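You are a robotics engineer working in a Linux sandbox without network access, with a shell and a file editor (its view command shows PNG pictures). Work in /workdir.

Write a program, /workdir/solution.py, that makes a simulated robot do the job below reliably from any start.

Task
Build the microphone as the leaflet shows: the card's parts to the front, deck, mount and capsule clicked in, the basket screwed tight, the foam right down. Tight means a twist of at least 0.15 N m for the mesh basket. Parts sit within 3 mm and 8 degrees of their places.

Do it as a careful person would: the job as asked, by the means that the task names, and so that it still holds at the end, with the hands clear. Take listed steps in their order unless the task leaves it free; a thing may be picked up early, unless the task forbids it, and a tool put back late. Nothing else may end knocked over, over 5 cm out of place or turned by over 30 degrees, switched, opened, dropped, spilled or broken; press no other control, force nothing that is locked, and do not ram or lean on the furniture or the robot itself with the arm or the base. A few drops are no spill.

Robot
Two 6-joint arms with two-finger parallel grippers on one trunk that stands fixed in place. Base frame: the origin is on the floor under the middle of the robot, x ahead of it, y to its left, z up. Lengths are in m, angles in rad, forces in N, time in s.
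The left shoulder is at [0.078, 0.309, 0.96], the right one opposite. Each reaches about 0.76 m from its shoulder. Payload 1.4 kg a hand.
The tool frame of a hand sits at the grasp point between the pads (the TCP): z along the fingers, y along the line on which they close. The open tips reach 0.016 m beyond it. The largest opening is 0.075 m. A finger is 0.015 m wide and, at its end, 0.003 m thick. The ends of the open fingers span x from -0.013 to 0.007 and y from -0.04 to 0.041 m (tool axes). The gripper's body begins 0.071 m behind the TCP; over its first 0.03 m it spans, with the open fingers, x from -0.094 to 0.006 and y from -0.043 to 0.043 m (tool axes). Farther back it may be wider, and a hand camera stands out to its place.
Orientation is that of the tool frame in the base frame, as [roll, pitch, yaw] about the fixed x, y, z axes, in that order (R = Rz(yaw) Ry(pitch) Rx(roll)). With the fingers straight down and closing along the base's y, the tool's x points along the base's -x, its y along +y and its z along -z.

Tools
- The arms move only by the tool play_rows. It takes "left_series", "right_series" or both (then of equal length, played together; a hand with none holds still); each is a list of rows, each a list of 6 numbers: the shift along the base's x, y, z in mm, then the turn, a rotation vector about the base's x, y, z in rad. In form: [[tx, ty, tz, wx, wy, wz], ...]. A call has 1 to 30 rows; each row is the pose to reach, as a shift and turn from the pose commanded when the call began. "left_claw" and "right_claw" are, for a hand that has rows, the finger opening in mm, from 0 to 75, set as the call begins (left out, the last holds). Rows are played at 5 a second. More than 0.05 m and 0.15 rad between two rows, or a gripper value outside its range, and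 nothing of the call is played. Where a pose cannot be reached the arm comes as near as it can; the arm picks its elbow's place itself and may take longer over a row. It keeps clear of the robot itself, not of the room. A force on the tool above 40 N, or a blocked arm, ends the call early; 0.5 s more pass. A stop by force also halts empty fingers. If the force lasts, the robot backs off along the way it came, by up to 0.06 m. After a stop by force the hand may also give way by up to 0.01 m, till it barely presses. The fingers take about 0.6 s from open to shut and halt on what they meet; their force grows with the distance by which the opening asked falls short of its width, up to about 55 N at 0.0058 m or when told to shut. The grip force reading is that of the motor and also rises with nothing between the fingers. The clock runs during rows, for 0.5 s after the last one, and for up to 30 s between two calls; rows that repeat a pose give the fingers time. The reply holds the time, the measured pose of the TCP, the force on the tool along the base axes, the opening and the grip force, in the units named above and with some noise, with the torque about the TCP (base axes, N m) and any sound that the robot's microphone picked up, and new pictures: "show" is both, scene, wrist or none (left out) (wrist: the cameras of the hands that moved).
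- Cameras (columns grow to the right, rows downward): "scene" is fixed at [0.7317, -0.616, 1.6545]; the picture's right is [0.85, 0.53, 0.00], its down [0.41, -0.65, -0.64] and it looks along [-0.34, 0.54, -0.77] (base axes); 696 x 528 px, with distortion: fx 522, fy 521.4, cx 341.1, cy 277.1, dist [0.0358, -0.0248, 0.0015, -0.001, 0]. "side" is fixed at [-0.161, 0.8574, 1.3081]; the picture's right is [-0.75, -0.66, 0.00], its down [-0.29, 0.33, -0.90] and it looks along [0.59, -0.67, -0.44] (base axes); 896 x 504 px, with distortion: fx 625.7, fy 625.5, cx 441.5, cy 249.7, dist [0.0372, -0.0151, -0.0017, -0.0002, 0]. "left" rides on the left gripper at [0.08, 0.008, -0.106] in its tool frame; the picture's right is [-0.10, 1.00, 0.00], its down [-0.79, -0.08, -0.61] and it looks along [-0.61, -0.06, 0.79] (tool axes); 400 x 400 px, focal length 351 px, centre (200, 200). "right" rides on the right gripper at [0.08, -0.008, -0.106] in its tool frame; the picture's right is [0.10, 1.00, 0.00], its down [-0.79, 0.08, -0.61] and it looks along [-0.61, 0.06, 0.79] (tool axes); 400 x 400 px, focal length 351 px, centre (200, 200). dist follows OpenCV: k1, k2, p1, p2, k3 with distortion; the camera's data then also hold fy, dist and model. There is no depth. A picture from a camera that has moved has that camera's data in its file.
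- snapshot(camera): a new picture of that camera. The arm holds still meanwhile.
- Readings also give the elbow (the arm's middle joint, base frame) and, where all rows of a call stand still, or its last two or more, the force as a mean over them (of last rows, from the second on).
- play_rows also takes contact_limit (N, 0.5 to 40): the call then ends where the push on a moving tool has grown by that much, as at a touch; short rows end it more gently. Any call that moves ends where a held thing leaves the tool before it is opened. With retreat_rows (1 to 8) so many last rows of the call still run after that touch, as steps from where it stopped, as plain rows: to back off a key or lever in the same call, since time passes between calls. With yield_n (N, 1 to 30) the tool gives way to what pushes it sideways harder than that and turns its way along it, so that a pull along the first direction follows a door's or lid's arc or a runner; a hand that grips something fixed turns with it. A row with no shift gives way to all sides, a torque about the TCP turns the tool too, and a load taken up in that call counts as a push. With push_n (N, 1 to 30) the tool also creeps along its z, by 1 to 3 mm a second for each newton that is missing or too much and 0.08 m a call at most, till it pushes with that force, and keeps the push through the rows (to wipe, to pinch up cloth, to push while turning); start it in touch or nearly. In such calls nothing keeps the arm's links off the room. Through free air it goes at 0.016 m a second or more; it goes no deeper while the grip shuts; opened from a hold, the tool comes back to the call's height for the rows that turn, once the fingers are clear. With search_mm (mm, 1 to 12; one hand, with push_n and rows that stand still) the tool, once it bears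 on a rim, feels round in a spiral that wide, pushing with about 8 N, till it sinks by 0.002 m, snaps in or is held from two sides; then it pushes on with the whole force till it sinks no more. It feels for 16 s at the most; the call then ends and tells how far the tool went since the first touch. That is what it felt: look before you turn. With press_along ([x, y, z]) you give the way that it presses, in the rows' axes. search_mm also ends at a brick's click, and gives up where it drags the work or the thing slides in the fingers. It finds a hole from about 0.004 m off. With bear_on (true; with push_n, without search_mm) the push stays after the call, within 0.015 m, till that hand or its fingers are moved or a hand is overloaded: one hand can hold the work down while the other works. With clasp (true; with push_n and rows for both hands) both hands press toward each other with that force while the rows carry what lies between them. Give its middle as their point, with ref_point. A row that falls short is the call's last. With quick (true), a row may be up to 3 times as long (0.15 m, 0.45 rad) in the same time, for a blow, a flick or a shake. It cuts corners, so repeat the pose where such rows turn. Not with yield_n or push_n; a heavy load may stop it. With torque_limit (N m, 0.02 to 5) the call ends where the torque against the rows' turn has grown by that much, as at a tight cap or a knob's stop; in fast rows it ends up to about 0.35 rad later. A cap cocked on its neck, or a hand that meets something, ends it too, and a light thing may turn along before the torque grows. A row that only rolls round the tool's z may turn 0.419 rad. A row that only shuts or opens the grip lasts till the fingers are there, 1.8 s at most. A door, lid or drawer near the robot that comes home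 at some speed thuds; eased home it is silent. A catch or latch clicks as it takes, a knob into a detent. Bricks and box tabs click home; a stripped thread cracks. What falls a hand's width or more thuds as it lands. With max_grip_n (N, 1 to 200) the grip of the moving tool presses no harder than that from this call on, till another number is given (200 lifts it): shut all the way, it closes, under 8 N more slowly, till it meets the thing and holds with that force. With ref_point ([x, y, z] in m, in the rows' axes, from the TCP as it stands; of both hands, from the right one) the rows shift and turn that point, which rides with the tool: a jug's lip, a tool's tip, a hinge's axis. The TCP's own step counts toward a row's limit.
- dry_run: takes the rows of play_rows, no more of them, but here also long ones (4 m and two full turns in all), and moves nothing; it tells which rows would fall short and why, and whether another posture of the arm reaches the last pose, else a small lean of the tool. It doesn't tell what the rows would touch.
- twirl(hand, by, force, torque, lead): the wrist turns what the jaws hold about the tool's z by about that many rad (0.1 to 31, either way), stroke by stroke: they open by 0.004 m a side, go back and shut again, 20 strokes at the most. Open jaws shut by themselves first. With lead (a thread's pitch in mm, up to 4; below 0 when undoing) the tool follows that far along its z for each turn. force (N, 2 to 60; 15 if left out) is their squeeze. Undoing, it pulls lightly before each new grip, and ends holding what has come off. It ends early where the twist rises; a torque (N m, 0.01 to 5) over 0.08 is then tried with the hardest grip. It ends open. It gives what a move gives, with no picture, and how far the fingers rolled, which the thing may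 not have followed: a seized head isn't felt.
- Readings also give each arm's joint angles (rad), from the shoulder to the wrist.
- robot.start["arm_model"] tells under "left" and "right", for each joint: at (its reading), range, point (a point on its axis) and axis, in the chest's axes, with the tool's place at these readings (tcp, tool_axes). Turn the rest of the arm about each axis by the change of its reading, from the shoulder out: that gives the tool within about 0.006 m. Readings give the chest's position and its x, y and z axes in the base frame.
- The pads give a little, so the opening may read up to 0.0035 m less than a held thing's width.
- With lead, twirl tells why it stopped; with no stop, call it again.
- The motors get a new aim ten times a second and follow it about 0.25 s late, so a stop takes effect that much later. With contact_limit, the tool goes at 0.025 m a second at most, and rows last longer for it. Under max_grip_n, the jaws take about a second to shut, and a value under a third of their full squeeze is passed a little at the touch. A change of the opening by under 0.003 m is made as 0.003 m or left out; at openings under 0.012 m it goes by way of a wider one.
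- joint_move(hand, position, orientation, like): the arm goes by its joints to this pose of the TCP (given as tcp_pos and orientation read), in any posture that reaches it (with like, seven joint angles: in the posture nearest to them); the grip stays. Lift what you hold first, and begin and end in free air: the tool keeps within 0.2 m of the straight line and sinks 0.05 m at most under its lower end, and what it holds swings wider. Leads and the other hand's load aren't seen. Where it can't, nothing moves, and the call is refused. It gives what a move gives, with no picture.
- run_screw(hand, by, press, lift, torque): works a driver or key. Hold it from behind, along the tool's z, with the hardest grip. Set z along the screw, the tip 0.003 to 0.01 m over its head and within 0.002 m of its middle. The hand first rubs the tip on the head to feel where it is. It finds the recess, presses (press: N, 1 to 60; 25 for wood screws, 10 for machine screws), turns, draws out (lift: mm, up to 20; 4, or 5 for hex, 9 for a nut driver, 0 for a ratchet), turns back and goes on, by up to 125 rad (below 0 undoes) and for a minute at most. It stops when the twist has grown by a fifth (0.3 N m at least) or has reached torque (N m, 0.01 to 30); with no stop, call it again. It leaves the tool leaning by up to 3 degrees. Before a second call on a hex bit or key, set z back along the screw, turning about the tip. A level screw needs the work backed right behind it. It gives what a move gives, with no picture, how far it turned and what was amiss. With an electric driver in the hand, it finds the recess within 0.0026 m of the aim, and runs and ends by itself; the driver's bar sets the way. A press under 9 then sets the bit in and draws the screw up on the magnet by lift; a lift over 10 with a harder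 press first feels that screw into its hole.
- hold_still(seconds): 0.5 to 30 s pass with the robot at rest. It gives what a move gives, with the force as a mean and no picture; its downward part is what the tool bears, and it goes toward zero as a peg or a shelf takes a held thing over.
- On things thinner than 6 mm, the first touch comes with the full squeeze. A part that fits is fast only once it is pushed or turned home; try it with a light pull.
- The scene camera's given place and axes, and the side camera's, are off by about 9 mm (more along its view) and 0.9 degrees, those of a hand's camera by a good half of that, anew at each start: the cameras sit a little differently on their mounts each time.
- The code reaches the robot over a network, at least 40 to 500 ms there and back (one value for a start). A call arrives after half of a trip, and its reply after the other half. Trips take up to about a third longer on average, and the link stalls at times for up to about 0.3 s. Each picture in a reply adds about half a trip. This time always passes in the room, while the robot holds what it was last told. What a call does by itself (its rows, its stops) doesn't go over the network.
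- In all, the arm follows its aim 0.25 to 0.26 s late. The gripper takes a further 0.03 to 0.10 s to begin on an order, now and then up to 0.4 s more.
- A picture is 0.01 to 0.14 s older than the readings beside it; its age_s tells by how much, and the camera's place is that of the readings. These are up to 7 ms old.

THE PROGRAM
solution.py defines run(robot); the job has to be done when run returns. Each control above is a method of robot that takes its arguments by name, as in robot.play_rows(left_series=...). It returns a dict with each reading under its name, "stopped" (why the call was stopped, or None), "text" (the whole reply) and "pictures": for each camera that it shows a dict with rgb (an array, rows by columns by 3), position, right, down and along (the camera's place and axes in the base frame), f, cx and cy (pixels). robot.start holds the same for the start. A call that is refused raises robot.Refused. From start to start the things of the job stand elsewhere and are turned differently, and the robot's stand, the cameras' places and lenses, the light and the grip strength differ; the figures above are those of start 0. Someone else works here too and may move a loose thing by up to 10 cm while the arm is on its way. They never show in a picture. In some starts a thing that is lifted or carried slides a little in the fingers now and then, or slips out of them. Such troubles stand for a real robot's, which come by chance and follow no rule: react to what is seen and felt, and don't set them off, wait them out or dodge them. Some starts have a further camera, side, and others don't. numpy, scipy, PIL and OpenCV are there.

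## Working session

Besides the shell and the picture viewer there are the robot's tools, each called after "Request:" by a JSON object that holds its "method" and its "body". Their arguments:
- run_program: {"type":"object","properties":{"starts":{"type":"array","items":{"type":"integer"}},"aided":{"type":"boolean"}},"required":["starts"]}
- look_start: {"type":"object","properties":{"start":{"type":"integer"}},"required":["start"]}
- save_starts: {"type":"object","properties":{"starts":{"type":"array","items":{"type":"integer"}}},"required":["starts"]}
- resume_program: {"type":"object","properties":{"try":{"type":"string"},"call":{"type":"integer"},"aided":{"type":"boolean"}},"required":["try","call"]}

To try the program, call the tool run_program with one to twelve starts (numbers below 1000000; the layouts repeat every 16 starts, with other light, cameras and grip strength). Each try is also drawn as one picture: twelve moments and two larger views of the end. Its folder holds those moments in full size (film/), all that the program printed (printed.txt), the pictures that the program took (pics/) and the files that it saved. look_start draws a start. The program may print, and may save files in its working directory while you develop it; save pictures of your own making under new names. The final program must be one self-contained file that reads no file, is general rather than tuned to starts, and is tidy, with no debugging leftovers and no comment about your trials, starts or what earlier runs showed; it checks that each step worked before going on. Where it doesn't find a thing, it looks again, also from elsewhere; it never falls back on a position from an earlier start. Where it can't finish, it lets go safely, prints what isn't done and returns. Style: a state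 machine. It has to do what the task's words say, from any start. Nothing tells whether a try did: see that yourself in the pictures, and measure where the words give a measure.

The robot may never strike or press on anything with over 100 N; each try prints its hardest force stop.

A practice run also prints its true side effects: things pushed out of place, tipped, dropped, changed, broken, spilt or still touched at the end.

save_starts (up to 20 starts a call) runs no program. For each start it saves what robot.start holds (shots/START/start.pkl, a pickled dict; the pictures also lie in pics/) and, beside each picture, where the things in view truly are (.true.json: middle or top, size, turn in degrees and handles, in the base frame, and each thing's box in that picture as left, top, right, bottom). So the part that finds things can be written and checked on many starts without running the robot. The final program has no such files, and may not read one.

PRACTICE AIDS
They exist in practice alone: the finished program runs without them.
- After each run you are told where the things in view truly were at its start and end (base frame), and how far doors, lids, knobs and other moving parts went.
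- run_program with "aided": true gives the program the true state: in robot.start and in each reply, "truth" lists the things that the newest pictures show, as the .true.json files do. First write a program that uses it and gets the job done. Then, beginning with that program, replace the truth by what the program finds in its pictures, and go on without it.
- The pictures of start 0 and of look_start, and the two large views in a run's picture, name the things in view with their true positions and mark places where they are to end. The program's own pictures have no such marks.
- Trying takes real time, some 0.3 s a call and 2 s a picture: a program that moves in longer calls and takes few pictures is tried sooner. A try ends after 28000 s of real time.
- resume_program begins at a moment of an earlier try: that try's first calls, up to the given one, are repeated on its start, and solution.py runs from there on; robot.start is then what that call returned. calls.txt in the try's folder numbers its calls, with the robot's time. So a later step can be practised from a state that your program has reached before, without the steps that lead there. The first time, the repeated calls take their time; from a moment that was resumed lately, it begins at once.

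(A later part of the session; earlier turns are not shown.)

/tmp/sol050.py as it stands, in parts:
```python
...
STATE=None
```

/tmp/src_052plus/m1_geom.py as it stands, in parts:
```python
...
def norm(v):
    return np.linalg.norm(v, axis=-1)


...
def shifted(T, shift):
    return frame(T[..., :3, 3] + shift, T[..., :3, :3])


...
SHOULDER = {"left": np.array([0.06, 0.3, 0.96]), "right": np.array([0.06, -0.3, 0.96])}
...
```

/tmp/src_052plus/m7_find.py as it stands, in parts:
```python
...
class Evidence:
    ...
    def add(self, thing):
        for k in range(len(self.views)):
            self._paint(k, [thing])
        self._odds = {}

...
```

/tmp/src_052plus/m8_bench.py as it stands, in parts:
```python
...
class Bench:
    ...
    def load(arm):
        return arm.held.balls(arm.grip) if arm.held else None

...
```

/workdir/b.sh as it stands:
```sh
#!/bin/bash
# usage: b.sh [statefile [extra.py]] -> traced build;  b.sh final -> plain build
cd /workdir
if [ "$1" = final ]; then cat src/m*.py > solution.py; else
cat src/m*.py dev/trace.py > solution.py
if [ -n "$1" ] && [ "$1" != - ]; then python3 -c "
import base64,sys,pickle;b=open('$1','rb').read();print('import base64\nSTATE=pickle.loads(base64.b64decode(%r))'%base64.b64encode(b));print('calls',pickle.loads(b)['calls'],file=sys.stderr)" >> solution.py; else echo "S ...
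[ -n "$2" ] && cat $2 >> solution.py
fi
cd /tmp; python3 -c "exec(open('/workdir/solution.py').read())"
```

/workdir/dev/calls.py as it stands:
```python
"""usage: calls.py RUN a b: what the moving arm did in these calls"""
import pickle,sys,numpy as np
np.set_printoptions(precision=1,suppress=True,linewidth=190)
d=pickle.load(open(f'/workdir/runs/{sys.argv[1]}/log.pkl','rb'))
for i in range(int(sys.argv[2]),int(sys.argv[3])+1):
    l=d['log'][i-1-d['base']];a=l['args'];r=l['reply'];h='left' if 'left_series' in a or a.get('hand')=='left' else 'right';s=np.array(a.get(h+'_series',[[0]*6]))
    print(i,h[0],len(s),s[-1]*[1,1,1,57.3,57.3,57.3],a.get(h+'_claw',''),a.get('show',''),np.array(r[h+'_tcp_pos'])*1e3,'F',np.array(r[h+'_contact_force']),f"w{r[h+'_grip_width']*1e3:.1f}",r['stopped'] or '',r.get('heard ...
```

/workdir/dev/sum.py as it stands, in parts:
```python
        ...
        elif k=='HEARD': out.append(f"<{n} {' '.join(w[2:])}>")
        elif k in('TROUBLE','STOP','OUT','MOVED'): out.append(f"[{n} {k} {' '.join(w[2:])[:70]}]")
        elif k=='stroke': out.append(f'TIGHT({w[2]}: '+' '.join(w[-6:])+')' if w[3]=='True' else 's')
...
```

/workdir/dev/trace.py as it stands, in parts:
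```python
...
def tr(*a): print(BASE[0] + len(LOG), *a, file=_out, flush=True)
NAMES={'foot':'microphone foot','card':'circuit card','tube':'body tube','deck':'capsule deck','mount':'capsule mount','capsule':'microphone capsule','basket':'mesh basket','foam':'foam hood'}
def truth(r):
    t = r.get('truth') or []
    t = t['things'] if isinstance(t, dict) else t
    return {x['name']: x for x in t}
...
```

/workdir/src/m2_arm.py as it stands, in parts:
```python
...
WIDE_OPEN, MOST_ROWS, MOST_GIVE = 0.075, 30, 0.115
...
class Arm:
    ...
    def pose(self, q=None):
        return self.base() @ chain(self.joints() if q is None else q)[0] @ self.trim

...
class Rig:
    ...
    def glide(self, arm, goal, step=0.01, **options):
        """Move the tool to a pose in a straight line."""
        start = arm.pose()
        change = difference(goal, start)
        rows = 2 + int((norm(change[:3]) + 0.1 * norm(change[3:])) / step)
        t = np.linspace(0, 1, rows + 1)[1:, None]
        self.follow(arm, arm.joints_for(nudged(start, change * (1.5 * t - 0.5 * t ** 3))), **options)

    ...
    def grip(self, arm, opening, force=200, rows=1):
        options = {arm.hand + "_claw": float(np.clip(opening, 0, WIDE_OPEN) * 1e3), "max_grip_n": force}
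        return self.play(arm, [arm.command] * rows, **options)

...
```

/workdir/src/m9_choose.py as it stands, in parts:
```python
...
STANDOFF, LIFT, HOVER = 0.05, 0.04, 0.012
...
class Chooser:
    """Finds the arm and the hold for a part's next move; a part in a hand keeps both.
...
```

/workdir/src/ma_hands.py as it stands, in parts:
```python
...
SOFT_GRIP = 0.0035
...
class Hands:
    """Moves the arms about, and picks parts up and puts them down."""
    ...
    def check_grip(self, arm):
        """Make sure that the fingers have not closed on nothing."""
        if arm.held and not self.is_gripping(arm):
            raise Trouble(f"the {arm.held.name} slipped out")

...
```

```bash
cd /workdir && cat src/mc*.py | sed -n 1,175p && python3 - <<'E'
import json,glob
for s in range(16):
    f=glob.glob(f'shots/{s}/*scene.true.json')+glob.glob(f'shots/{s}/pics/*scene.true.json')
    t=json.load(open(f[0])); t=t['things'] if isinstance(t,dict) else t
    print(s,[ (x['name'][-4:],[round(c,2) for c in x['centre'][:2]]) for x in t if 'foot' in x['name'] or 'card' in x['name'] or 'tube' in x['name']])
E
```

```text
# ----------------------------------------------------------------------------- fitting parts

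CLICK_FORCES = np.array([18, 21, 24, 28, 32])


class Fitter:
    """Puts parts into the microphone with one hand, while the other hand's camera watches."""

    def __init__(self, hands):
        self.hands, self.bench, self.rig = hands, hands.bench, hands.rig

    @staticmethod
    def height(arm):
        """How far the held part is above its home."""
        return (inverse(arm.held.home()) @ arm.pose() @ arm.grip)[2, 3]

    @staticmethod
    def tool_for(arm, rise):
        """The tool's pose that has the held part so far above its home."""
        return arm.held.home() @ frame(Z * rise) @ inverse(arm.grip)

    @staticmethod
    def pitched(arm, q, rise):
        """Joint angles from which the held part is higher by the shoulder's pitch alone."""
        return q + np.multiply.outer(rise / jacobian(q, arm.grip[:3, 3])[2, 1], np.eye(6)[1])

    def look(self, arm, stages=FROM_NEAR):
        """Measure the held part against the microphone with both cameras."""
        self.hands.check_grip(arm)
        arms, part, stack = [arm, self.rig.other(arm)], arm.held, self.bench.beneath(arm.held)
        grip = arm.grip
        seen = self.bench.examine(arms, [part, *stack], stages=stages)
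        if np.average([seen[p].quality for p in stack], weights=[seen[p].points + 1 for p in stack]) < GOOD_MATCH:
            raise Lost(self.bench.foot)
        if seen[part].quality < 0.6:
            if not self.hands.find_in_hand(arm, arms):
                raise Trouble(f"the {part.name} does not show in the hand")
            self.bench.examine(arms, [part, *stack], stages=FROM_NEAR)
        slide = difference(arm.grip, grip)
        if norm(slide[:3]) > 0.008 or norm(slide[3:]) > 0.15:
            raise Trouble(f"the {part.name} has slid in the fingers")

    def hover(self, arm, low):
        """Bring the held part over the microphone, and the other hand to watch it go down so low."""
        part = arm.held
        hover, lowest = self.tool_for(arm, part.mouths[0] + HOVER), self.tool_for(arm, low)
        self.hands.reach(arm, hover)
        mouth = transform(part.home(), Z * part.mouths[0])
        self.hands.watch(arm, mouth, [hover, lowest, backed_off(lowest, 0.04), shifted(lowest, -Z * 0.04)],
                         mouth - transform(hover, arm.camera_seat()[:3, 3]))
        self.look(arm, FROM_AFAR)

    def align(self, arm, mouth):
        """Bring the held part to where the shoulder's pitch alone takes it into a mouth at that height."""
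        def above(rise):
            return arm.pose(self.pitched(arm, arm.joints_for(self.tool_for(arm, mouth)), rise))

        self.rig.glide(arm, above(0.005), 0.004)
        for _ in range(4):
            self.rig.settle(arm, above(0.004), arm.grip[:3, 3], 0.0004, upright=0.25)
            self.look(arm)
            miss = difference(above(self.height(arm) - mouth) @ arm.grip, arm.pose() @ arm.grip)
            if norm(miss[:2]) < 0.0007 and norm(miss[3:]) < 0.035:
                return
        if norm(miss[:2]) > 0.003 or norm(miss[3:]) > 0.1:
            raise Trouble(f"the {arm.held.name} does not come into line")

    def sink(self, arm, rise):
        """Lower the held part to a height without moving it aside."""
        drop = rise - self.height(arm)
        steps = np.linspace(0, drop, 3 + int(abs(drop) / 0.002))[1:]
        self.rig.follow(arm, self.pitched(arm, arm.joints(), steps), free=False)

    def enter(self, arm, mouth):
        """Try to get the held part into a mouth at that height."""
        for _ in range(4):
            self.align(arm, mouth)
            self.sink(arm, mouth - 0.006)
            for force in (0, 3, 6):
                if force:
                    self.press(arm, force)
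                if self.height(arm) < mouth - 0.0022 - 0.0001 * force:
                    return True
            self.rig.relax(arm)
            self.sink(arm, mouth + 0.004)
        return False

    def lower(self, arm, rise):
        """Slide the held part down its guides to a height, or until it stops."""
        while (left := self.height(arm) - rise) > 0.002:
            self.rig.glide(arm, self.tool_for(arm, rise + max(left - 0.012, 0)), 0.004, free=False)
            if self.height(arm) - rise > left - 0.001:
                return

    def square(self, arm):
        """Turn the held part in its guides till it faces like its home."""
        pose = arm.pose() @ arm.grip
        yaw = heading((inverse(pose) @ arm.held.home())[:2, 0])
        if abs(yaw) > 0.045:
            self.rig.glide(arm, pose @ turned(Z, yaw) @ inverse(arm.grip), 0.002, free=False)

    def press(self, arm, force):
        """Push the held part straight down for a moment."""
        forces = force * np.array([0.3, 0.55, 0.75, 0.9, 1, 1, 1, 0.7, 0.35, 0])
        self.rig.follow(arm, [arm.joints()] * len(forces), pushing(forces, arm.pose()[:3, :3] @ arm.grip[:3, 3]))

    def click(self, arm, part, topmost):
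        """Grip a part and push it ever harder, till all the clips up to the topmost part have caught."""
        for force in CLICK_FORCES[CLICK_FORCES >= part.click]:
            if self.bench.open_clips(topmost) > 0:
                self.rig.grip(arm, 0, max(part.squeeze, 2 * force))
                self.press(arm, force)

    def push_home(self, arm):
        """Push the held part to its seat."""
        part = arm.held
        if part.click:
            self.square(arm)
            self.lower(arm, 0.002)
            self.press(arm, 6)
            self.click(arm, part, part)
        else:
            self.lower(arm, part.engaged)
            self.press(arm, 3)

    def insert(self, arm, through):
        """Bring the held part into its guides, and with through right down to its seat. Ends with it let go."""
        part = arm.held
        low = 0.0 if through else part.engaged
        self.hover(arm, low)
        if not self.enter(arm, part.mouths[0]):
            raise Trouble(f"the {part.name} does not go in")
        for mouth in part.mouths[1:]:
            self.lower(arm, mouth + 0.006)
            if mouth < part.engaged:
                self.align(arm, mouth)
                self.sink(arm, part.engaged)
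            elif not self.enter(arm, mouth):
                self.sink(arm, mouth - 0.002)
        if through and part.click:
            self.push_home(arm)
        else:
            self.lower(arm, part.engaged)
            if part.click:
                self.press(arm, 3)
        self.hands.let_go(arm)

    def measure(self, part, arm):
        """See how far down its guides a part has gone."""
        seen = self.bench.examine([arm], [part, *self.bench.beneath(part)], {part: SEATING}, FROM_AFAR, part.way_home())
        if seen[part].quality < GOOD_MATCH or not part.is_guided():
            raise Lost(part)
        part.pose = part.likest(part.pose, part.home())

    def tamp(self, part):
        """Press a part down by its top, with the fingertips."""
        arm, tool = Chooser(self.bench, part).tamping()
        self.hands.get_ready(arm, TAMPING_OPENING)
        self.hands.reach(arm, shifted(tool, Z * 0.03))
        self.rig.glide(arm, shifted(tool, Z * 0.004))
        self.rig.settle(arm, shifted(tool, Z * 0.003), Z * FINGER_TIP, 0.001)
        force = 2
        while force < 11 and (drop := tool[2, 3] - arm.pose()[2, 3]) < part.rise() + 0.003:
            push = pushing(force, tool[:3, :3] @ [TIP_HALF, 0, FINGER_TIP])
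            self.rig.follow(arm, [arm.joints_for(shifted(tool, -Z * (drop + 0.002)))], push)
            force += 2 * (tool[2, 3] - arm.pose()[2, 3] < drop + 0.002)
        self.rig.relax(arm)
        self.rig.glide(arm, shifted(tool, Z * 0.02))


# ----------------------------------------------------------------------------- screwing the basket down

FREE_TWIST, RISING_TWIST, TIGHT_TWIST = 0.008, 0.01, 0.028
0 [('foot', [0.46, -0.13]), ('card', [0.49, -0.02]), ('tube', [0.6, 0.01])]
1 [('foot', [0.49, 0.03]), ('card', [0.49, 0.18]), ('tube', [0.44, 0.23])]
2 [('foot', [0.48, 0.01]), ('card', [0.4, 0.13]), ('tube', [0.54, 0.36])]
3 [('foot', [0.38, -0.03]), ('card', [0.35, 0.1]), ('tube', [0.49, -0.01])]
4 [('foot', [0.39, -0.22]), ('card', [0.35, -0.06]), ('tube', [0.39, 0.14])]
5 [('foot', [0.5, 0.04]), ('card', [0.47, 0.21]), ('tube', [0.54, 0.41])]
6 [('foot', [0.42, 0.02]), ('card', [0.4, 0.17]), ('tube', [0.51, 0.14])]
7 [('foot', [0.54, -0.05]), ('card', [0.46, 0.02]), ('tube', [0.42, -0.11])]
8 [('foot', [0.41, -0.14]), ('card', [0.4, 0.02]), ('tube', [0.57, -0.08])]
9 [('foot', [0.4, -0.08]), ('card', [0.43, 0.07]), ('tube', [0.45, 0.25])]
10 [('foot', [0.45, -0.09]), ('card', [0.45, 0.03]), ('tube', [0.44, 0.28])]
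11 [('foot', [0.5, 0.03]), ('card', [0.4, 0.08]), ('tube', [0.56, 0.18])]
12 [('foot', [0.56, -0.1]), ('card', [0.44, -0.01]), ('tube', [0.6, 0.02])]
13 [('foot', [0.44, 0.02]), ('card', [0.39, 0.12]), ('tube', [0.41, 0.39])]
14 [('foot', [0.38, -0.09]), ('card', [0.35, 0.04]), ('tube', [0.45, 0.03])]
15 [('foot', [0.51, 0.1]), ('card', [0.41, 0.16]), ('tube', [0.5, 0.36])]
```

```bash
cd /workdir && cat > dev/x_faults.py <<'E'

# practice only: drops by opening the fingers, and a forced slide
_PLAN = {(0.56, -0.10): dict(slide=2, lift=('tube', 'deck'), hover=('capsule',)),
         (0.48, 0.01): dict(side=('card',), lift=('mount', 'basket'), hover=()),
         (0.54, -0.05): dict(slide=1, lift=('foot', 'foam'), hover=('card', 'mount')),
         (0.38, -0.03): dict(hover=('card', 'deck', 'basket'), lift=('capsule',))}
_DONE = set(); _SLID = [0]
def _plan():
    if not hasattr(_plan, 'p'):
        c = np.array(truth(JOB[0].robot.start)['microphone foot']['centre'][:2]) if STATE is None else np.array(KEY)
        _plan.p = _PLAN[min(_PLAN, key=lambda k: norm(c - k))]; tr('PLAN', _plan.p)
    return _plan.p
def _drop(rig, arm, why):
    tr('INJECT drop', why, arm.held.name); _DONE.add((why, arm.held.name))
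    sq = arm.held.squeeze
    rig.grip(arm, min(arm.opening + 0.02, WIDE_OPEN), rows=4); rig.grip(arm, 0 if sq else arm.held.holds.widths[0] - SOFT_GRIP, sq or 200, rows=4)
_lift = Hands.lift
def _lifted(self, arm, height=LIFT):
    _lift(self, arm, height); n = arm.held.name; n = next(k for k in NAMES if k == n)
    if n in _plan().get('lift', ()) and ('lift', n) not in _DONE:
        _drop(self.rig, arm, 'lift'); self.check_grip(arm)
    if n in _plan().get('side', ()) and ('side', n) not in _DONE:
        self.rig.glide(arm, shifted(arm.pose(), np.array([0.0, -0.05, 0.01])), 0.006)
        _drop(self.rig, arm, 'side'); self.check_grip(arm)
Hands.lift = _lifted
_watch = Hands.watch
def _watched(self, arm, *a):
    if arm.held and arm.held.name in _plan().get('hover', ()) and ('hover', arm.held.name) not in _DONE:
        self.rig.glide(arm, shifted(arm.pose(), np.array([0.0, 0.05 * np.sign(SHOULDER[arm.hand][1]), 0.005])), 0.006)
        _drop(self.rig, arm, 'hover'); self.check_grip(arm)
    return _watch(self, arm, *a)
Hands.watch = _watched
_toward = Chooser.toward
def _towards(self, site):
    if not self.sliding and not self.holder and _SLID[0] < _plan().get('slide', 0):
        _SLID[0] += 1; return None
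    return _toward(self, site)
Chooser.toward = _towards
E
sed -i "s/elif k in('TROUBLE','STOP','OUT','MOVED')/elif k in('TROUBLE','STOP','OUT','MOVED','INJECT','SLIDE')/" dev/sum.py
grep -n "Part(" src/m6*.py | cut -c1-120; ./b.sh - dev/x_faults.py
```

```text
165:    foot = Part("foot", FOOT,
168:    card = Part("card", CARD, [brick(16, 1.2, (0, 66)), brick(9.6, (-12.4, 0), (12, 43.4))],
176:    tube = Part("tube", TUBE, [post(23, 0, 80)],
180:    deck = Part("deck", DECK, [post(23, 0, 15.2), post(19.6, 15.2, 21.6)], from_above(45.6, ALL_ROUND, 8, 8),
183:    mount = Part("mount", MOUNT, [brick(8, 5.5, (0, 29))],
189:    capsule = Part("capsule", CAPSULE, [post(16, -4.8, 4.8, disc @ turned(X, np.pi / 2)), brick(7, 4.7, (0, 13))],
196:    basket = Part("basket", BASKET, [post(23, 0, 70)],
200:    foam = Part("foam", FOAM, [post(29, 0, 64)], from_above(57.6, ALL_ROUND, 30, 20) + from_aside(57.6, ALL_ROUND, 3
```

Request:
{"method": "run_program", "body": {"starts": [108,98,103,99], "aided": true}}

```text
start 108: the program ran to its end; ended at 2329 s after 974 calls; force stops 0; side effects: none; picture: runs/053_start108/film.png
truly, at the start (base frame, m): microphone foot middle [0.558, -0.101, 0.833], turned 120.0 degrees; circuit card middle [0.436, -0.007, 0.774], turned -5.0 degrees; body tube middle [0.597, 0.022, 0.809], turned -42.0 degrees; foam hood middle [0.497, -0.385, 0.801], turned 48.0 degrees; capsule deck middle [0.525, 0.116, 0.78], turned 18.0 degrees; capsule mount middle [0.447, 0.105, 0.774], turned 136.0 degrees; microphone capsule middle [0.464, -0.246, 0.794], turned -90.0 degrees; mesh basket middle [0.534, -0.268, 0.792], turned 9.0 degrees; microphone kit board middle [0.509, -0.116, 0.779], turned -90.0 degrees
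truly, at the end (base frame, m): microphone foot middle [0.509, -0.101, 0.833], turned 88.0 degrees; circuit card middle [0.515, -0.102, 0.856], turned 88.0 degrees; body tube middle [0.509, -0.101, 0.857], turned -9.0 degrees; foam hood middle [0.509, -0.101, 0.955], turned 42.0 degrees; capsule deck middle [0.509, -0.1, 0.902], turned -91.0 degrees; capsule mount middle [0.509, -0.1, 0.916], turned 87.0 degrees; microphone capsule middle [0.509, -0.1, 0.944], turned 89.0 degrees; mesh basket middle [0.509, -0.1, 0.942], turned 132.0 degrees; microphone leaflet middle [0.535, 0.437, 0.893], turned -93.0 degrees
truly, parts that move: cassette deck power switch turns from 0 (shut) to 50 (open) degrees: 0 at the start, 0 to 0 on the way, -0 at the end; cassette deck rewind button slides from 0 (shut) to 2 (open) mm: -0 at the start, -0 to -0 on the way, -0 at the end; cassette deck play button slides from 0 (shut) to 2 (open) mm: -0 at the start, -0 to -0 on the way, -0 at the end; cable tester test button slides from 0 (shut) to 2 (open) mm: -0 at the start, -0 to -0 on the way, -0 at the end; cassette deck forward button slides from 0 (shut) to 2 (open) mm: -0 at the start, -0 to -0 on the way, -0 at the end; cassette deck stop button slides from 0 (shut) to 2 (open) mm: -0 at the start, -0 to -0 on the way, -0 at the end; cassette deck dub button slides from 0 (shut) to 2 (open) mm: -0 at the start, -0 to -0 on the way, -0 at the end; cassette deck input knob turns from 0 (shut) to 270 (open) degrees: 162 at the start, 162 to 162 on the way, 162 at the end
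insert: a move ended early (stopped in row 14 (left hand): the held thing left the tool; the commanded pose is now the measured one)
take: the deck slipped out
insert: the capsule slipped out
take: a pose is out of reach
The microphone is built.

start 98: the program ran to its end; ended at 2054 s after 887 calls; force stops 0; side effects: none; picture: runs/053_start98/film.png
truly, at the start (base frame, m): microphone foot middle [0.479, 0.009, 0.833], turned 154.0 degrees; circuit card middle [0.399, 0.129, 0.802], turned -90.0 degrees; body tube middle [0.54, 0.362, 0.786], turned -1.0 degrees; foam hood middle [0.487, -0.21, 0.801], turned 17.0 degrees; capsule deck middle [0.49, 0.218, 0.78], turned -90.0 degrees; capsule mount middle [0.405, 0.218, 0.783], turned -90.0 degrees; microphone capsule middle [0.419, -0.163, 0.774], turned -123.0 degrees; mesh basket middle [0.493, -0.137, 0.804], turned -90.0 degrees; microphone kit board middle [0.449, -0.002, 0.779], turned -90.0 degrees; cassette deck power switch middle [0.659, 0.16, 0.835], turned to 0.0 degrees (shut 0.0, open 50.0); cable tester test button middle [0.642, 0.345, 0.807], slid to -0.0 (shut 0.0, open 0.002); disc writer verify button middle [0.63, -0.403, 0.802], slid to -0.0 (shut 0.0, open 0.002); cassette deck rewind button middle [0.645, 0.085, 0.826], slid to -0.0 (shut 0.0, open 0.002); microphone leaflet middle [0.465, 0.574, 0.893], turned -94.0 degrees; cassette deck play button middle [0.645, 0.045, 0.826], slid to -0.0 (shut 0.0, open 0.002); disc writer write button middle [0.63, -0.287, 0.802], slid to -0.0 (shut 0.0, open 0.002)
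truly, at the end (base frame, m): microphone foot middle [0.412, -0.016, 0.833], turned 87.0 degrees; circuit card middle [0.418, -0.015, 0.856], turned 87.0 degrees; body tube middle [0.412, -0.016, 0.857], turned 152.0 degrees; foam hood middle [0.414, -0.015, 0.955], turned 53.0 degrees; capsule deck middle [0.413, -0.016, 0.902], turned -93.0 degrees; capsule mount middle [0.413, -0.016, 0.916], turned -92.0 degrees; microphone capsule middle [0.413, -0.016, 0.944], turned 84.0 degrees; mesh basket middle [0.413, -0.016, 0.942], turned -83.0 degrees; microphone leaflet middle [0.465, 0.574, 0.893], turned -94.0 degrees; disc writer verify button middle [0.63, -0.403, 0.802], slid to -0.0 (shut 0.0, open 0.002); cable tester test button middle [0.642, 0.345, 0.807], slid to -0.0 (shut 0.0, open 0.002); disc writer write button middle [0.63, -0.287, 0.802], slid to -0.0 (shut 0.0, open 0.002)
truly, parts that move: cassette deck power switch turns from 0 (shut) to 50 (open) degrees: 0 at the start, 0 to 0 on the way, 0 at the end; cable tester test button slides from 0 (shut) to 2 (open) mm: -0 at the start, -0 to -0 on the way, -0 at the end; disc writer verify button slides from 0 (shut) to 2 (open) mm: -0 at the start, -0 to -0 on the way, -0 at the end; cassette deck rewind button slides from 0 (shut) to 2 (open) mm: -0 at the start, -0 to -0 on the way, -0 at the end; cassette deck play button slides from 0 (shut) to 2 (open) mm: -0 at the start, -0 to -0 on the way, -0 at the end; disc writer write button slides from 0 (shut) to 2 (open) mm: -0 at the start, -0 to -0 on the way, -0 at the end; cassette deck forward button slides from 0 (shut) to 2 (open) mm: -0 at the start, -0 to -0 on the way, -0 at the end; cassette deck stop button slides from 0 (shut) to 2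 (open) mm: -0 at the start, -0 to -0 on the way, -0 at the end
take: the fingers do not get round the foot
take: the card slipped out
take: the mount slipped out
take: the basket slipped out
The microphone is built.

start 103: the program ran to its end; ended at 1064 s after 327 calls; force stops 0; side effects: none; picture: runs/053_start103/film.png
truly, at the start (base frame, m): microphone foot middle [0.542, -0.051, 0.833], turned -177.0 degrees; circuit card middle [0.458, 0.024, 0.774], turned -53.0 degrees; body tube middle [0.419, -0.11, 0.809], turned -13.0 degrees; foam hood middle [0.493, -0.271, 0.801], turned -159.0 degrees; capsule deck middle [0.543, 0.186, 0.78], turned -88.0 degrees; capsule mount middle [0.468, 0.168, 0.774], turned 162.0 degrees; microphone capsule middle [0.473, -0.167, 0.794], turned -88.0 degrees; mesh basket middle [0.561, -0.149, 0.792], turned 162.0 degrees; microphone leaflet middle [0.536, 0.479, 0.893], turned -87.0 degrees
truly, at the end (base frame, m): microphone foot middle [0.488, -0.051, 0.833], turned 92.0 degrees; circuit card middle [0.559, -0.002, 0.774], turned 72.0 degrees; body tube middle [0.419, -0.11, 0.809], turned -13.0 degrees; foam hood middle [0.493, -0.271, 0.801], turned -159.0 degrees; capsule deck middle [0.543, 0.186, 0.78], turned -88.0 degrees; capsule mount middle [0.468, 0.168, 0.774], turned 162.0 degrees; microphone capsule middle [0.473, -0.167, 0.794], turned -88.0 degrees; mesh basket middle [0.56, -0.151, 0.792], turned -111.0 degrees; microphone leaflet middle [0.536, 0.479, 0.893], turned -87.0 degrees
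truly, parts that move: cassette deck rewind button slides from 0 (shut) to 2 (open) mm: -0 at the start, -0 to -0 on the way, -0 at the end; cassette deck play button slides from 0 (shut) to 2 (open) mm: -0 at the start, -0 to -0 on the way, -0 at the end; cassette deck power switch turns from 0 (shut) to 50 (open) degrees: 0 at the start, 0 to 0 on the way, 0 at the end; cassette deck forward button slides from 0 (shut) to 2 (open) mm: -0 at the start, -0 to -0 on the way, -0 at the end; cassette deck stop button slides from 0 (shut) to 2 (open) mm: -0 at the start, -0 to -0 on the way, -0 at the end; cassette deck dub button slides from 0 (shut) to 2 (open) mm: -0 at the start, -0 to -0 on the way, -0 at the end; cable tester test button slides from 0 (shut) to 2 (open) mm: -0 at the start, -0 to -0 on the way, -0 at the end; cassette deck input knob turns from 0 (shut) to 270 (open) degrees: 162 at the start, 162 to 162 on the way, 162 at the end
take: the foot slipped out
insert: the card slipped out
choose: no hand has a way to move the card
choose: no hand has a way to move the card
choose: no hand has a way to move the card
choose: no hand has a way to move the card
choose: no hand has a way to move the card
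choose: no hand has a way to move the card
choose: no hand has a way to move the card
choose: no hand has a way to move the card
choose: no hand has a way to move the card
choose: no hand has a way to move the card
choose: no hand has a way to move the card
choose: no hand has a way to move the card
Not done: card, tube, deck, mount, capsule, basket, foam.

start 99: the program ran to its end; ended at 1276 s after 367 calls; force stops 0; side effects: none; picture: runs/053_start99/film.png
truly, at the start (base frame, m): microphone foot middle [0.376, -0.025, 0.833], turned 149.0 degrees; circuit card middle [0.348, 0.095, 0.802], turned -89.0 degrees; body tube middle [0.491, -0.006, 0.809], turned 98.0 degrees; foam hood middle [0.383, -0.31, 0.801], turned -147.0 degrees; capsule deck middle [0.437, 0.187, 0.78], turned -89.0 degrees; capsule mount middle [0.337, 0.198, 0.774], turned 3.0 degrees; microphone capsule middle [0.33, -0.177, 0.774], turned 137.0 degrees; mesh basket middle [0.451, -0.168, 0.804], turned -89.0 degrees; microphone kit board middle [0.402, -0.034, 0.779], turned -89.0 degrees; cassette deck input knob middle [0.61, -0.145, 0.831], turned to 162.0 degrees (shut 0.0, open 270.0); cassette deck dub button middle [0.595, -0.075, 0.826], slid to -0.0 (shut 0.0, open 0.002); cassette deck rewind button middle [0.595, 0.085, 0.826], slid to -0.0 (shut 0.0, open 0.002); cassette deck play button middle [0.595, 0.045, 0.826], slid to -0.0 (shut 0.0, open 0.002); cassette deck forward button middle [0.595, 0.005, 0.826], slid to -0.0 (shut 0.0, open 0.002); cassette deck stop button middle [0.595, -0.035, 0.826], slid to -0.0 (shut 0.0, open 0.002); disc writer write button middle [0.58, -0.287, 0.802], slid to -0.0 (shut 0.0, open 0.002)
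truly, at the end (base frame, m): microphone foot middle [0.367, -0.021, 0.833], turned 91.0 degrees; circuit card middle [0.314, 0.061, 0.78], turned -95.0 degrees; body tube middle [0.491, -0.007, 0.809], turned 98.0 degrees; foam hood middle [0.383, -0.311, 0.801], turned -147.0 degrees; capsule deck middle [0.437, 0.186, 0.78], turned -89.0 degrees; capsule mount middle [0.337, 0.197, 0.774], turned 3.0 degrees; microphone capsule middle [0.331, -0.178, 0.774], turned 137.0 degrees; mesh basket middle [0.451, -0.169, 0.804], turned -89.0 degrees; microphone leaflet middle [0.429, 0.55, 0.893], turned -89.0 degrees; disc writer verify button middle [0.58, -0.403, 0.802], slid to -0.0 (shut 0.0, open 0.002); disc writer write button middle [0.58, -0.287, 0.802], slid to -0.0 (shut 0.0, open 0.002); cable tester test button middle [0.592, 0.345, 0.807], slid to -0.0 (shut 0.0, open 0.002); red test lead first plug middle [0.57, 0.516, 0.766], turned 180.0 degrees; microphone kit board middle [0.403, -0.035, 0.779], turned -89.0 degrees
truly, parts that move: cassette deck input knob turns from 0 (shut) to 270 (open) degrees: 162 at the start, 162 to 162 on the way, 162 at the end; cassette deck dub button slides from 0 (shut) to 2 (open) mm: -0 at the start, -0 to -0 on the way, -0 at the end; cassette deck rewind button slides from 0 (shut) to 2 (open) mm: -0 at the start, -0 to -0 on the way, -0 at the end; cassette deck play button slides from 0 (shut) to 2 (open) mm: -0 at the start, -0 to -0 on the way, -0 at the end; cassette deck forward button slides from 0 (shut) to 2 (open) mm: -0 at the start, -0 to -0 on the way, -0 at the end; cassette deck stop button slides from 0 (shut) to 2 (open) mm: -0 at the start, -0 to -0 on the way, -0 at the end; disc writer write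 button slides from 0 (shut) to 2 (open) mm: -0 at the start, -0 to -0 on the way, -0 at the end; cassette deck power switch turns from 0 (shut) to 50 (open) degrees: 0 at the start, 0 to 0 on the way, 0 at the end
insert: the card slipped out
take: the fingers do not get round the card
take: the fingers do not get round the card
choose: no hand has a way to move the card
take: the fingers do not get round the card
choose: no hand has a way to move the card
choose: no hand has a way to move the card
choose: no hand has a way to move the card
choose: no hand has a way to move the card
choose: no hand has a way to move the card
choose: no hand has a way to move the card
choose: no hand has a way to move the card
choose: no hand has a way to move the card
choose: no hand has a way to move the card
Not done: card, tube, deck, mount, capsule, basket, foam.
```

```bash
cd /workdir; python3 dev/sum.py 053 | cut -c1-700
```

```text
053_start103 326 
  32 foot: r50w37>mat [53 MOVED mesh basket [-1. -2. 0.]] [53 SLIDE foot t160] r20w37>mat [75 INJECT drop lift foot] [77 TROUBLE the foot slipped out] find(foot agr0.89 err[-8.   9.8  0.5]) r20w37>mat 
  110 card: l80w32>mat [141 MOVED circuit card [-2. 0. 0.]] l90w32* [159 INJECT drop hover card] <160 thud> [161 TROUBLE the card slipped out] find(card agr0.73 err[-9.7 10.3 -0.3]) [176 TROUBLE no hand has a way to move the card] find(card agr0.70 err[-9.6 10.2 -0.4]) [188 TROUBLE no hand has a way to move the card] find(card agr0.75 err[-9.7 10.3 -0.4]) [203 TROUBLE no hand has a way to move the card] find(card agr0.73 err[-9.6 10.5 -0.3]) [217 TROUBLE no hand has a way to move the card] find(card agr0.76 err[-9.7 10.6 -0.3]) [231 TROUBLE no hand has a way to move the card] find(card agr0.78 err[-9.5 10.6 -0.6]) [244 TROUBLE no hand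 has a way to move the card] find(card agr0.78 err[-9.5 10
053_start108 973 
  33 foot: r30w37>mat [44 SLIDE foot t152] [45 MOVED mesh basket [ 0. -2. 0.]] 
  49 card: r60w32>mat r70w32* =xy[6. 0.] z54 yaw1 tilt1 
  111 tube: l50w46* [129 INJECT drop lift tube] [135 STOP stopped in row 14 (left hand): the held thing left the tool; the comma] [136 TROUBLE a move ended early (stopped in row 14 (left hand): the held thing left] find(tube agr0.92 err[ 7.7  8.4 -0.6]) l130w46>mat [179 MOVED body tube [0. 2. 0.]] r60w46* rim(252) =xy[0. 0.] z48 yaw-98 tilt0 
  261 deck: l40w46* [281 INJECT drop lift deck] [283 TROUBLE the deck slipped out] find(deck agr0.83 err[ 7.1  7.7 -0.5]) l50w46* =xy[0. 0.] z123 yaw-178 tilt0 push_home <377 snap> p24 =xy[0. 0.] z122 yaw-179 tilt0 
  384 mount: l90w16* =xy[0. 0.] z133 yaw0 tilt0 push_home p18 <451 snap> p21 =xy[0. 0.] z132 yaw0 tilt0 
  458 capsule: r30w32 [473 INJECT drop hover capsule] [475 TROUBLE the capsule slipped out] find(capsule agr0.89 err[13.6  7.5 -0.4]) r98w32* [508 MOVED microphone capsule [-2. 0. 0.]] [508 TROUBLE a pose is out of reach] r97w30* rim(539) =xy[0. 0.] z155 yaw5 tilt0 push_home <564 snap> p18 =xy[0. 0.] z153 yaw2 tilt0 
  571 basket: [572 MOVED mesh basket [ 0. -5. 0.]] r120w45>mat [574 MOVED mesh basket [-2. 4. 0.]] [603 MOVED mesh basket [ 1. -3. 0.]] l90w45* =xy[0. 0.] z141 yaw45 tilt0 s s s s s s s s s s s s s s s <890 pop> <893 snap> s TIGHT(19.0: 19.0 True 19 17 43 deck1) =xy[0. 1.] z138 yaw44 tilt0 
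  910 foam: r40w58 [936 STOP stopped in row 1 (right hand): the held thing left the tool; the comma] =xy[0. 0.] z154 yaw-46 tilt0
053_start98 885 
  31 foot: r20w37>mat l10w37>mat [85 TROUBLE the fingers do not get round the foot] find(foot agr0.87 err[-9.8  0.1  0.4]) l30w37>mat 
  137 card: l20w2 [149 INJECT drop side card] [151 TROUBLE the card slipped out] find(card agr0.69 err[-10.   -0.3  -0. ]) l20w37>mat 
  190 foot: r20w37>mat 
  221 card: r90w32>mat r70w32* =xy[6. 1.] z54 yaw-1 tilt1 
  274 tube: l60w46* =xy[0. 1.] z48 yaw64 tilt180 
  342 deck: l20w46 p24 <371 snap> p28 =xy[0. 0.] z122 yaw-180 tilt0 
  381 mount: l20w16 [393 INJECT drop lift mount] [395 TROUBLE the mount slipped out] find(mount agr0.92 err[-11.6  -0.6   0.5]) l20w16 p18 p21 <453 snap> p24 =xy[0. 0.] z132 yaw-180 tilt0 
  463 capsule: r90w32* =xy[0. 1.] z155 yaw-4 tilt0 push_home p18 <532 snap> p21 =xy[0. 0.] z153 yaw-4 tilt0 
  539 basket: r30w45 [551 INJECT drop lift basket] [553 TROUBLE the basket slipped out] find(basket agr0.94 err[-9.   0.4  0.1]) r30w45 =xy[0. 0.] z141 yaw-170 tilt0 s s s s s s s s s <835 pop> <838 snap> s TIGHT(19.7: stroke 19.7 True 34 61 deck0) =xy[1. 0.] z138 yaw-170 tilt0 
  856 foam: r30w58 [866 STOP stopped in row 1 (right hand): the held thing left the tool; the comma] =xy[2. 1.] z154 yaw-34 tilt0
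053_start99 366 
  31 foot: l30w37>mat 
  57 card: l20w2 [70 INJECT drop hover card] <71 thud> [72 TROUBLE the card slipped out] find(card agr0.18 err[ 44.6 -84.3 152. ]) find(card agr0.91 err[-4.4 -3.4  0.4]) r10w37>mat 
  136 foot: r10w37>mat 
  155 card: l60w32>mat [167 MOVED circuit card [ 1. -2. 0.]] [176 TROUBLE the fingers do not get round the card] find(card agr0.85 err[-4.7 -3.4  0. ]) l60w32>mat [200 MOVED circuit card [ 0. -2. 0.]] [205 TROUBLE the fingers do not get round the card] find(card agr0.82 err[-4.3 -3.   0.2]) [219 TROUBLE no hand has a way to move the card] find(card agr0.79 err[-4.3 -3.4  0.3]) l70w32>mat [241 MOVED circuit card [ 2. -3. 0.]] [246 TROUBLE the fingers do not get round the card] find(card agr0.86 err[-4.7 -3.2  0.1]) [259 TROUBLE no hand has a way to move the card] find(card agr0.78 err[-5.  -3.   0.2]) [271 TROUBLE no hand has a way to move the card] find(card agr0.89 err[-4.8 -3.3  0.1]) [286
```

View /workdir/runs/053_start99/film.png

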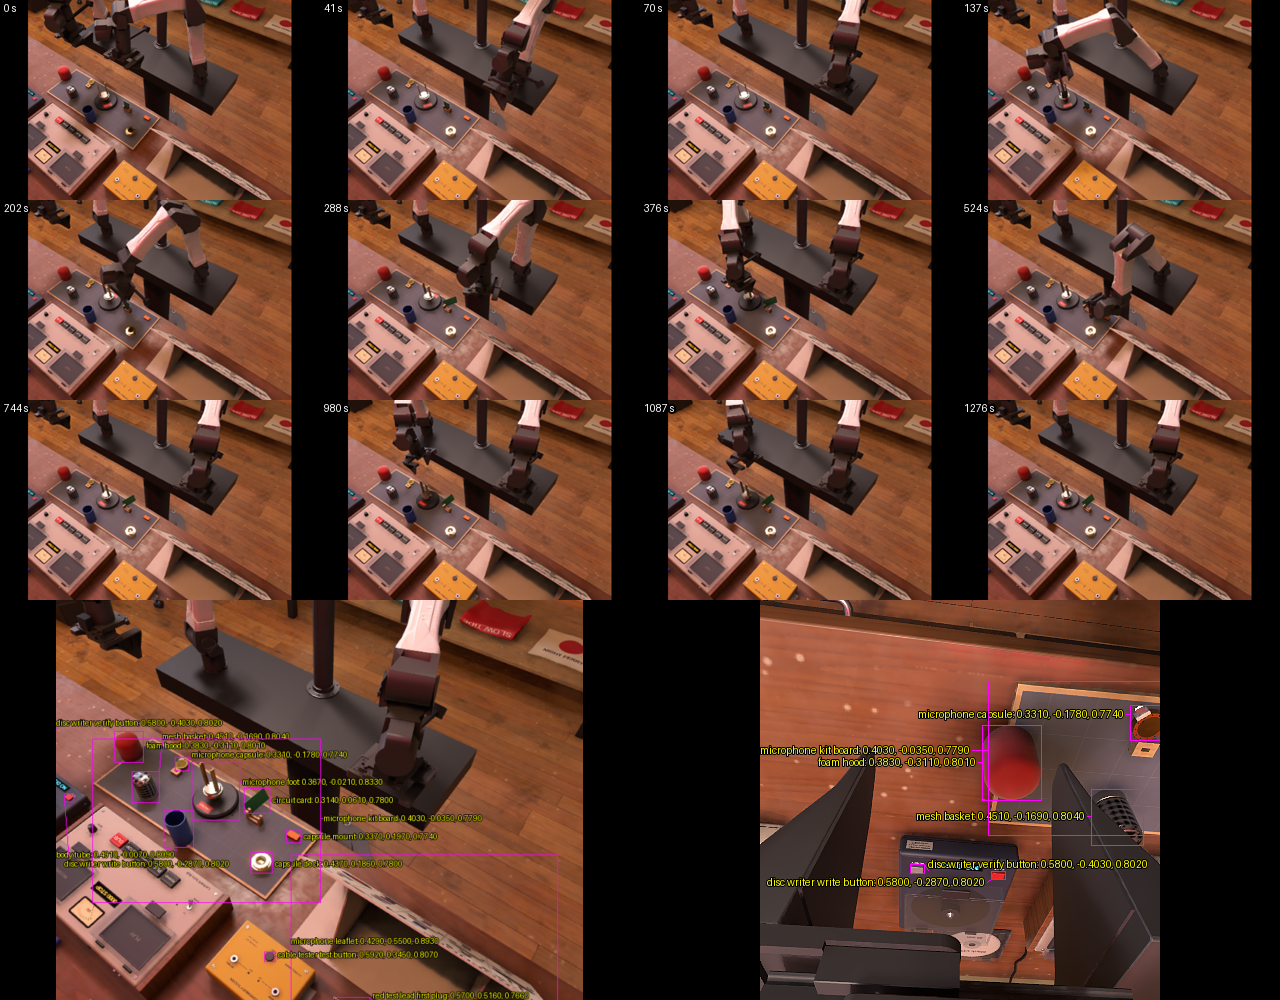

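```bash
cd /workdir && sed -n '/^155 /,/^205 /p' runs/053_start99/trace.txt | cut -c1-170; ls runs/053_start99 | grep -E "ex01[5-9]|c01[5-9]"; cat dev/pics.py | head -20; sed -n 95,202p src/m6*.py
```

```text
155   ex  foot 93/91/585 d[ 0.2  0.4 -0.   0.1  0.  -0. ] 
155 CHOOSE foot t473
155 PLACE_FOOT foot t473
155 NEXT_PART foot t473
155 CHOOSE card t473
155   move left cost20.6 w32 lean60 through=False goal=(array([455.3,  50.1, 787.2]), array([ 0. ,  9.7, -2.4]))
155 TAKE card t473
160   ex  card 96/94/121 d[-0.   0.1 -0.2  0.   0.1  0.2] 
167 MOVED circuit card [ 1. -2.  0.]
176 TROUBLE the fingers do not get round the card
176 RECOVER card t527
179 LOCATE card t537
190   find card agr0.85 odds1.14 n6581 at[307.3  64.6 780. ] up[-9.4  3.5  0. ] err[-4.7 -3.4  0. ]
190 CHOOSE card t573
190   move left cost24.8 w32 lean60 through=False goal=(array([455.3,  50.1, 787.2]), array([ 0. ,  9.7, -2.4]))
190 TAKE card t573
195   ex  card 100/97/115 d[ 0.1 -0.2 -0.1  0.   0.1 -0.1] 
200 MOVED circuit card [ 0. -2.  0.]
205 TROUBLE the fingers do not get round the card
c0155_choose.state
c0155_place_foot.state
c0155_take.state
c0176_recover.state
c0179_locate.state
c0190_choose.state
c0190_take.state
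ex0155.jpg
ex0160.jpg
ex0195.jpg
"""usage: pics.py RUN a b [cols scale]: montage of the wrist pictures of these calls -> /tmp/m.png"""
import pickle,sys,numpy as np,cv2
d=pickle.load(open(f'/workdir/runs/{sys.argv[1]}/log.pkl','rb'));ims=[]
for i in range(int(sys.argv[2]),int(sys.argv[3])+1):
    for h,p in (d['log'][i-1-d['base']]['reply'].get('pictures') or {}).items():
        im=cv2.rotate((255*(p['rgb'][:330,:,::-1]/255.)**.7).astype(np.uint8),cv2.ROTATE_180);cv2.putText(im,f'{i}{h[0]}',(4,14),0,.5,(0,255,255),1);ims.append(im)
c=int(sys.argv[4]) if len(sys.argv)>4 else min(3,len(ims));s=float(sys.argv[5]) if len(sys.argv)>5 else 1
ims+=[ims[0]*0]*(-len(ims)%c);cv2.imwrite('/tmp/m.png',cv2.resize(np.vstack([np.hstack(ims[k:k+c]) for k in range(0,len(ims),c)]),None,fx=s,fy=s,interpolation=cv2.INTER_AREA if s<1 else cv2.INTER_CUBIC))

    def evidence(self, views, things, pose):
        """Above 0 where the views speak for this pose, below 0 where they have the part end for end."""
        scenes = [(view, scene_in(view, [*things, *view.fingers])) for view in views]
        return sum(self._roughness(*scene, pose) - self._roughness(*scene, pose @ self.flip) for scene in scenes)


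class Part:
    """One part of the microphone: how it looks, how to hold it and where it belongs.

    turns lists the poses that leave it unchanged, rests the ways it is laid on level ground, leans the other
    ways it may lie there, nests its places on the board. It sits on its base at the height seat. On the way
    there it passes the mouths of its guides at those heights above the seat, and from engaged downward it stays
    in them by itself; all three in mm. It is gripped with the force squeeze, or only up to its width if that
    is 0, and clicks in at the force click.
    """

    def __init__(self, name, shape, hull, holds, turns, rests, base=None, seat=0, mouths=(0,), engaged=0, squeeze=25,
                 click=0, weight=0, nests=(), leans=(), mark=None, ends=None):
        self.name, self.shape, self.hull, self.turns, self.rests = name, shape, hull, np.array(turns), rests
        self.holds = Holds(*map(np.array, zip(*holds)))
        self.base, self.seat, self.mouths, self.engaged = base, seat / 1e3, np.array(mouths) / 1e3, engaged / 1e3
        self.squeeze, self.click, self.weight = squeeze, click, weight
        self.nests, self.leans, self.mark, self.ends = nests, leans, mark, ends
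        self.skin = np.vstack([block.skin() for block in hull])
        self.round = len(turns) > 2
        self.pose = None

    def home(self):
        return self.base.pose @ frame(Z * self.seat)

    def middle(self):
        return transform(self.pose, self.shape.centre)

    def is_guided(self):
        """Whether the part stands in line with its home, no higher than the first of its mouths."""
        if not self.base or self.base.pose is None or self.pose is None:
            return False
        local = inverse(self.home()) @ self.likest(self.pose, self.home())
        return norm(local[:2, 3]) < 0.008 and local[2, 2] > 0.95 and -0.006 < local[2, 3] < self.mouths[0] + 0.004

    def rise(self):
        """How far the part stands above its home."""
        return (inverse(self.home()) @ self.likest(self.pose, self.home()))[2, 3]

    def way_home(self):
        """Poses on the part's way down through its guides."""
        return self.home() @ frame(Z * np.arange(0, self.mouths[0] + 0.003, 0.002)[:, None])

    def balls(self, pose):
        return np.c_[transform(pose, self.skin), np.zeros(len(self.skin))]

    def likest(self, pose, model):
        """The same pose of the part, described as nearly like a model pose as its symmetry allows."""
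        poses = pose @ self.turns
        pose = poses[(poses[:, :3, :3] * model[:3, :3]).sum((1, 2)).argmax()]
        return pose @ turned(Z, heading((inverse(pose) @ model)[:2, 0])) if self.round else pose


def end_for_end(length):
    return frame(Z * length / 1e3, about(X, np.pi))


def kit():
    """The parts in the leaflet's order."""
    standing, half_turns, all_turns = np.eye(4), turned(Z, ACROSS_FACES), turned(Z, ALL_ROUND)
    disc = frame(Z * 0.0273)
    slot = np.transpose(grid(np.linspace(-5.6, 5.6, 15), np.linspace(-3, 3, 9), [29]))
    outward = about(Z, np.arange(48) * np.pi / 24)[..., 0]
    mesh = 22.4 * outward[:, None] + Z * np.linspace(56, 64, 9)[:, None]
    foot = Part("foot", FOOT,
                [post(56, 0, 16.3), post(23, 16.3, 54), *(brick(x, 4.4, (54, 128)) for x in ((13.5, 18.4), (-18.4, -13.5)))],
                from_above(36.8, ACROSS_WIDTH, 98, 24), [standing], [standing], squeeze=55, weight=13.3)
    card = Part("card", CARD, [brick(16, 1.2, (0, 66)), brick(9.6, (-12.4, 0), (12, 43.4))],
                from_above(2.4, ACROSS_FACES, 52, 12) + from_above(32, ACROSS_WIDTH, 42, 20, 0.5)
                + [hold for height in (8, 15, 22, 30, 37, 44)
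                   for hold in from_aside(32, ACROSS_WIDTH, height, min(7, 14.8 - height / 4.1), abs(height - 37) / 40)]
                + [hold for side in (-1, 1) for hold in from_aside(19.2, [side * np.pi / 2], 37, -1.6, 6, [side])],
                [standing], [tipped(CARD, 104), tipped(CARD, -90)],
                foot, 54, [74], 57, 20, nests=frame(RACK_PLACE, about(Z, ACROSS_WIDTH)),
                leans=[tipped(CARD, 52), tipped(CARD, 90, 58), tipped(CARD, 90, -58)])
    tube = Part("tube", TUBE, [post(23, 0, 80)],
                moved(from_above(45.8, ALL_ROUND, 54, 24) + from_above(45.8, ALL_ROUND, 65, 13, 1.5)
                      + from_aside(45.8, ALL_ROUND, 56, 12), [end_for_end(79.7)]),
                [*all_turns, *(all_turns @ end_for_end(79.7))], [standing, tipped(TUBE)], foot, 48, [80, 6])
    deck = Part("deck", DECK, [post(23, 0, 15.2), post(19.6, 15.2, 21.6)], from_above(45.6, ALL_ROUND, 8, 8),
                half_turns, [standing], tube, 74, [6], 2, 55, 24,
                leans=[tipped(DECK, 180)], mark=Mark((8.3, 5.8), (10.3, 10.3), 21, 0.4, turned(Z, np.radians(np.arange(-90, 90, 1.5)))))
    mount = Part("mount", MOUNT, [brick(8, 5.5, (0, 29))],
                 from_above(16, ACROSS_WIDTH, 16, 12) + from_above(11, ACROSS_FACES, 16, 12)
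                 + moved(from_aside(16, ACROSS_WIDTH, 21, 3.7) + from_aside(11, ACROSS_FACES, 21, 6), [end_for_end(29)]),
                 half_turns, [standing, tipped(MOUNT), tipped(MOUNT, 90, 90)], deck, 10, [12], 5, 50, 18,
                 mark=Mark((4.3, 1.7), (7.5, 4.6), 29, 0.25, [standing, end_for_end(29)]),
                 ends=Ends(slot[None], Z[None], 0.085, end_for_end(29)))
    capsule = Part("capsule", CAPSULE, [post(16, -4.8, 4.8, disc @ turned(X, np.pi / 2)), brick(7, 4.7, (0, 13))],
                   from_above(32, ACROSS_WIDTH, 19, 16) + from_above(9.6, ACROSS_FACES, 24, 16, 0.5)
                   + moved(from_aside(32, ACROSS_WIDTH, 27, 3),
                           disc @ turned(Y, np.radians([-40, -20, 20, 40, 140, 160, 180, 200, 220])) @ inverse(disc), 1.0),
                   half_turns, [tipped(CAPSULE)], mount, 21, [8], 4, 40, 18,
                   nests=[frame(HOLDER_PLACE + Z * 0.0035, about(Z, np.pi / 2))],
                   leans=[tipped(CAPSULE, angle, 90) for angle in (65, 110, 155)])
    basket = Part("basket", BASKET, [post(23, 0, 70)],
                  from_above(45, ALL_ROUND, 40, 20) + moved(from_aside(45, ALL_ROUND, 42, 12), [end_for_end(66)]),
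                  all_turns, [standing, tipped(BASKET)], deck, 16, [59, 5.6], 6.5, 14,
                  ends=Ends(mesh, outward, 0.13, end_for_end(68)))
    foam = Part("foam", FOAM, [post(29, 0, 64)], from_above(57.6, ALL_ROUND, 30, 20) + from_aside(57.6, ALL_ROUND, 35, 14),
                all_turns, [standing, tipped(FOAM)], basket, 16, [54], 46, 0)
    return [foot, card, tube, deck, mount, capsule, basket, foam]
```

```bash
cd /workdir && python3 dev/calls.py 053_start99 160 177 | cut -c1-200; python3 dev/gaps.py 053_start99 c0155_take.state 160 176 2>&1 | cut -c1-160 | tail -20
```

```text
160 l 1 [0. 0. 0. 0. 0. 0.]  wrist [302.1 125.8 832. ] F [ 0.2 -0.2 -0.4] w49.8  
161 l 1 [0. 0. 0. 0. 0. 0.] 39.0  [301.7 125.3 832.1] F [ 1.7  0.6 -1.2] w38.6  
162 l 8 [  1.3 -18.  -28.4   0.4   0.3  -0.3]   [305.7 106.8 806.4] F [0.6 0.5 1.3] w38.6  
163 l 4 [ 0.1 -1.  -1.7  0.   0.1 -0.1]   [306.  105.6 803.6] F [-0.4 -1.2 -1.6] w38.6  
164 l 4 [ 0.  -0.  -0.2 -0.   0.2  0.1]   [302.6 105.9 802.5] F [-0.6  0.9  0.4] w38.6  
165 l 4 [-0.  -0.3 -0.2  0.  -0.2 -0.1]   [303.3 106.1 802.8] F [0.8 0.3 1.2] w38.6  
166 l 4 [ 0.   0.3  0.3 -0.   0.2  0.1]   [303.8 105.7 803. ] F [-0.1 -0.6 -0.5] w38.6  
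167 l 8 [  0.5  -7.6 -13.2   0.1  -0.3  -0.1]   [305.9  97.8 796.6] F [-1.7  0.4  3.8] w38.6  
168 l 1 [0. 0. 0. 0. 0. 0.]   [306.1  97.9 796.9] F [-0.4 -0.3  0.6] w38.6  
169 l 4 [-1.1  0.2 -7.4  1.6  0.1  0.2]   [305.7  96.  796.4] F [-0.1  0.4  3.9] w38.6  
170 l 4 [ 0.1 -0.  -0.1 -0.3  0.  -0. ]   [305.7  96.  796.3] F [-1.   2.1  4.3] w38.4  
171 l 4 [ 0.1 -0.1 -0.1 -0.3  0.2  0.1]   [306.1  95.9 796.1] F [-1.6  0.8  3.6] w38.4  
172 l 4 [-0.1  0.2  0.2  0.2 -0.2 -0.1]   [306.1  95.9 796.1] F [-1.1 -0.9  2.2] w38.4  
173 l 4 [-0. -0.  0.  0.  0. -0.]   [305.9  95.5 796. ] F [-2.3 -0.5  2. ] w38.4  
174 l 4 [ 0.  -0.   0.1  0.1  0.  -0.1]   [305.9  95.3 796.4] F [-0.8 -0.4  2.8] w38.4  
175 l 1 [0. 0. 0. 0. 0. 0.] 39.0  [306.   95.4 796.5] F [-0.8  0.1  2.6] w38.6  
176 l 10 [-0.1 18.2 42.6 -2.4 -0.7 -0.5]   [301.6 116.7 829. ] F [ 1.2  0.7 -2.6] w38.6  
177 l 4 [-3.1  0.6 -2.6  0.3  0.8 -0.5]   [302.4 116.9 829.2] F [ 0.  -0.9  0.5] w38.6  
Traceback (most recent call last):
  File "/workdir/dev/gaps.py", line 3, in <module>
    job,st=job_at(sys.argv[1],sys.argv[2],False)
           ~~~~~~^^^^^^^^^^^^^^^^^^^^^^^^^^^^^^^
  File "<string>", line 21, in job_at
  File "<string>", line 19, in state_of
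IndexError: list index out of range
```

View /workdir/runs/053_start99/ex0160.jpg

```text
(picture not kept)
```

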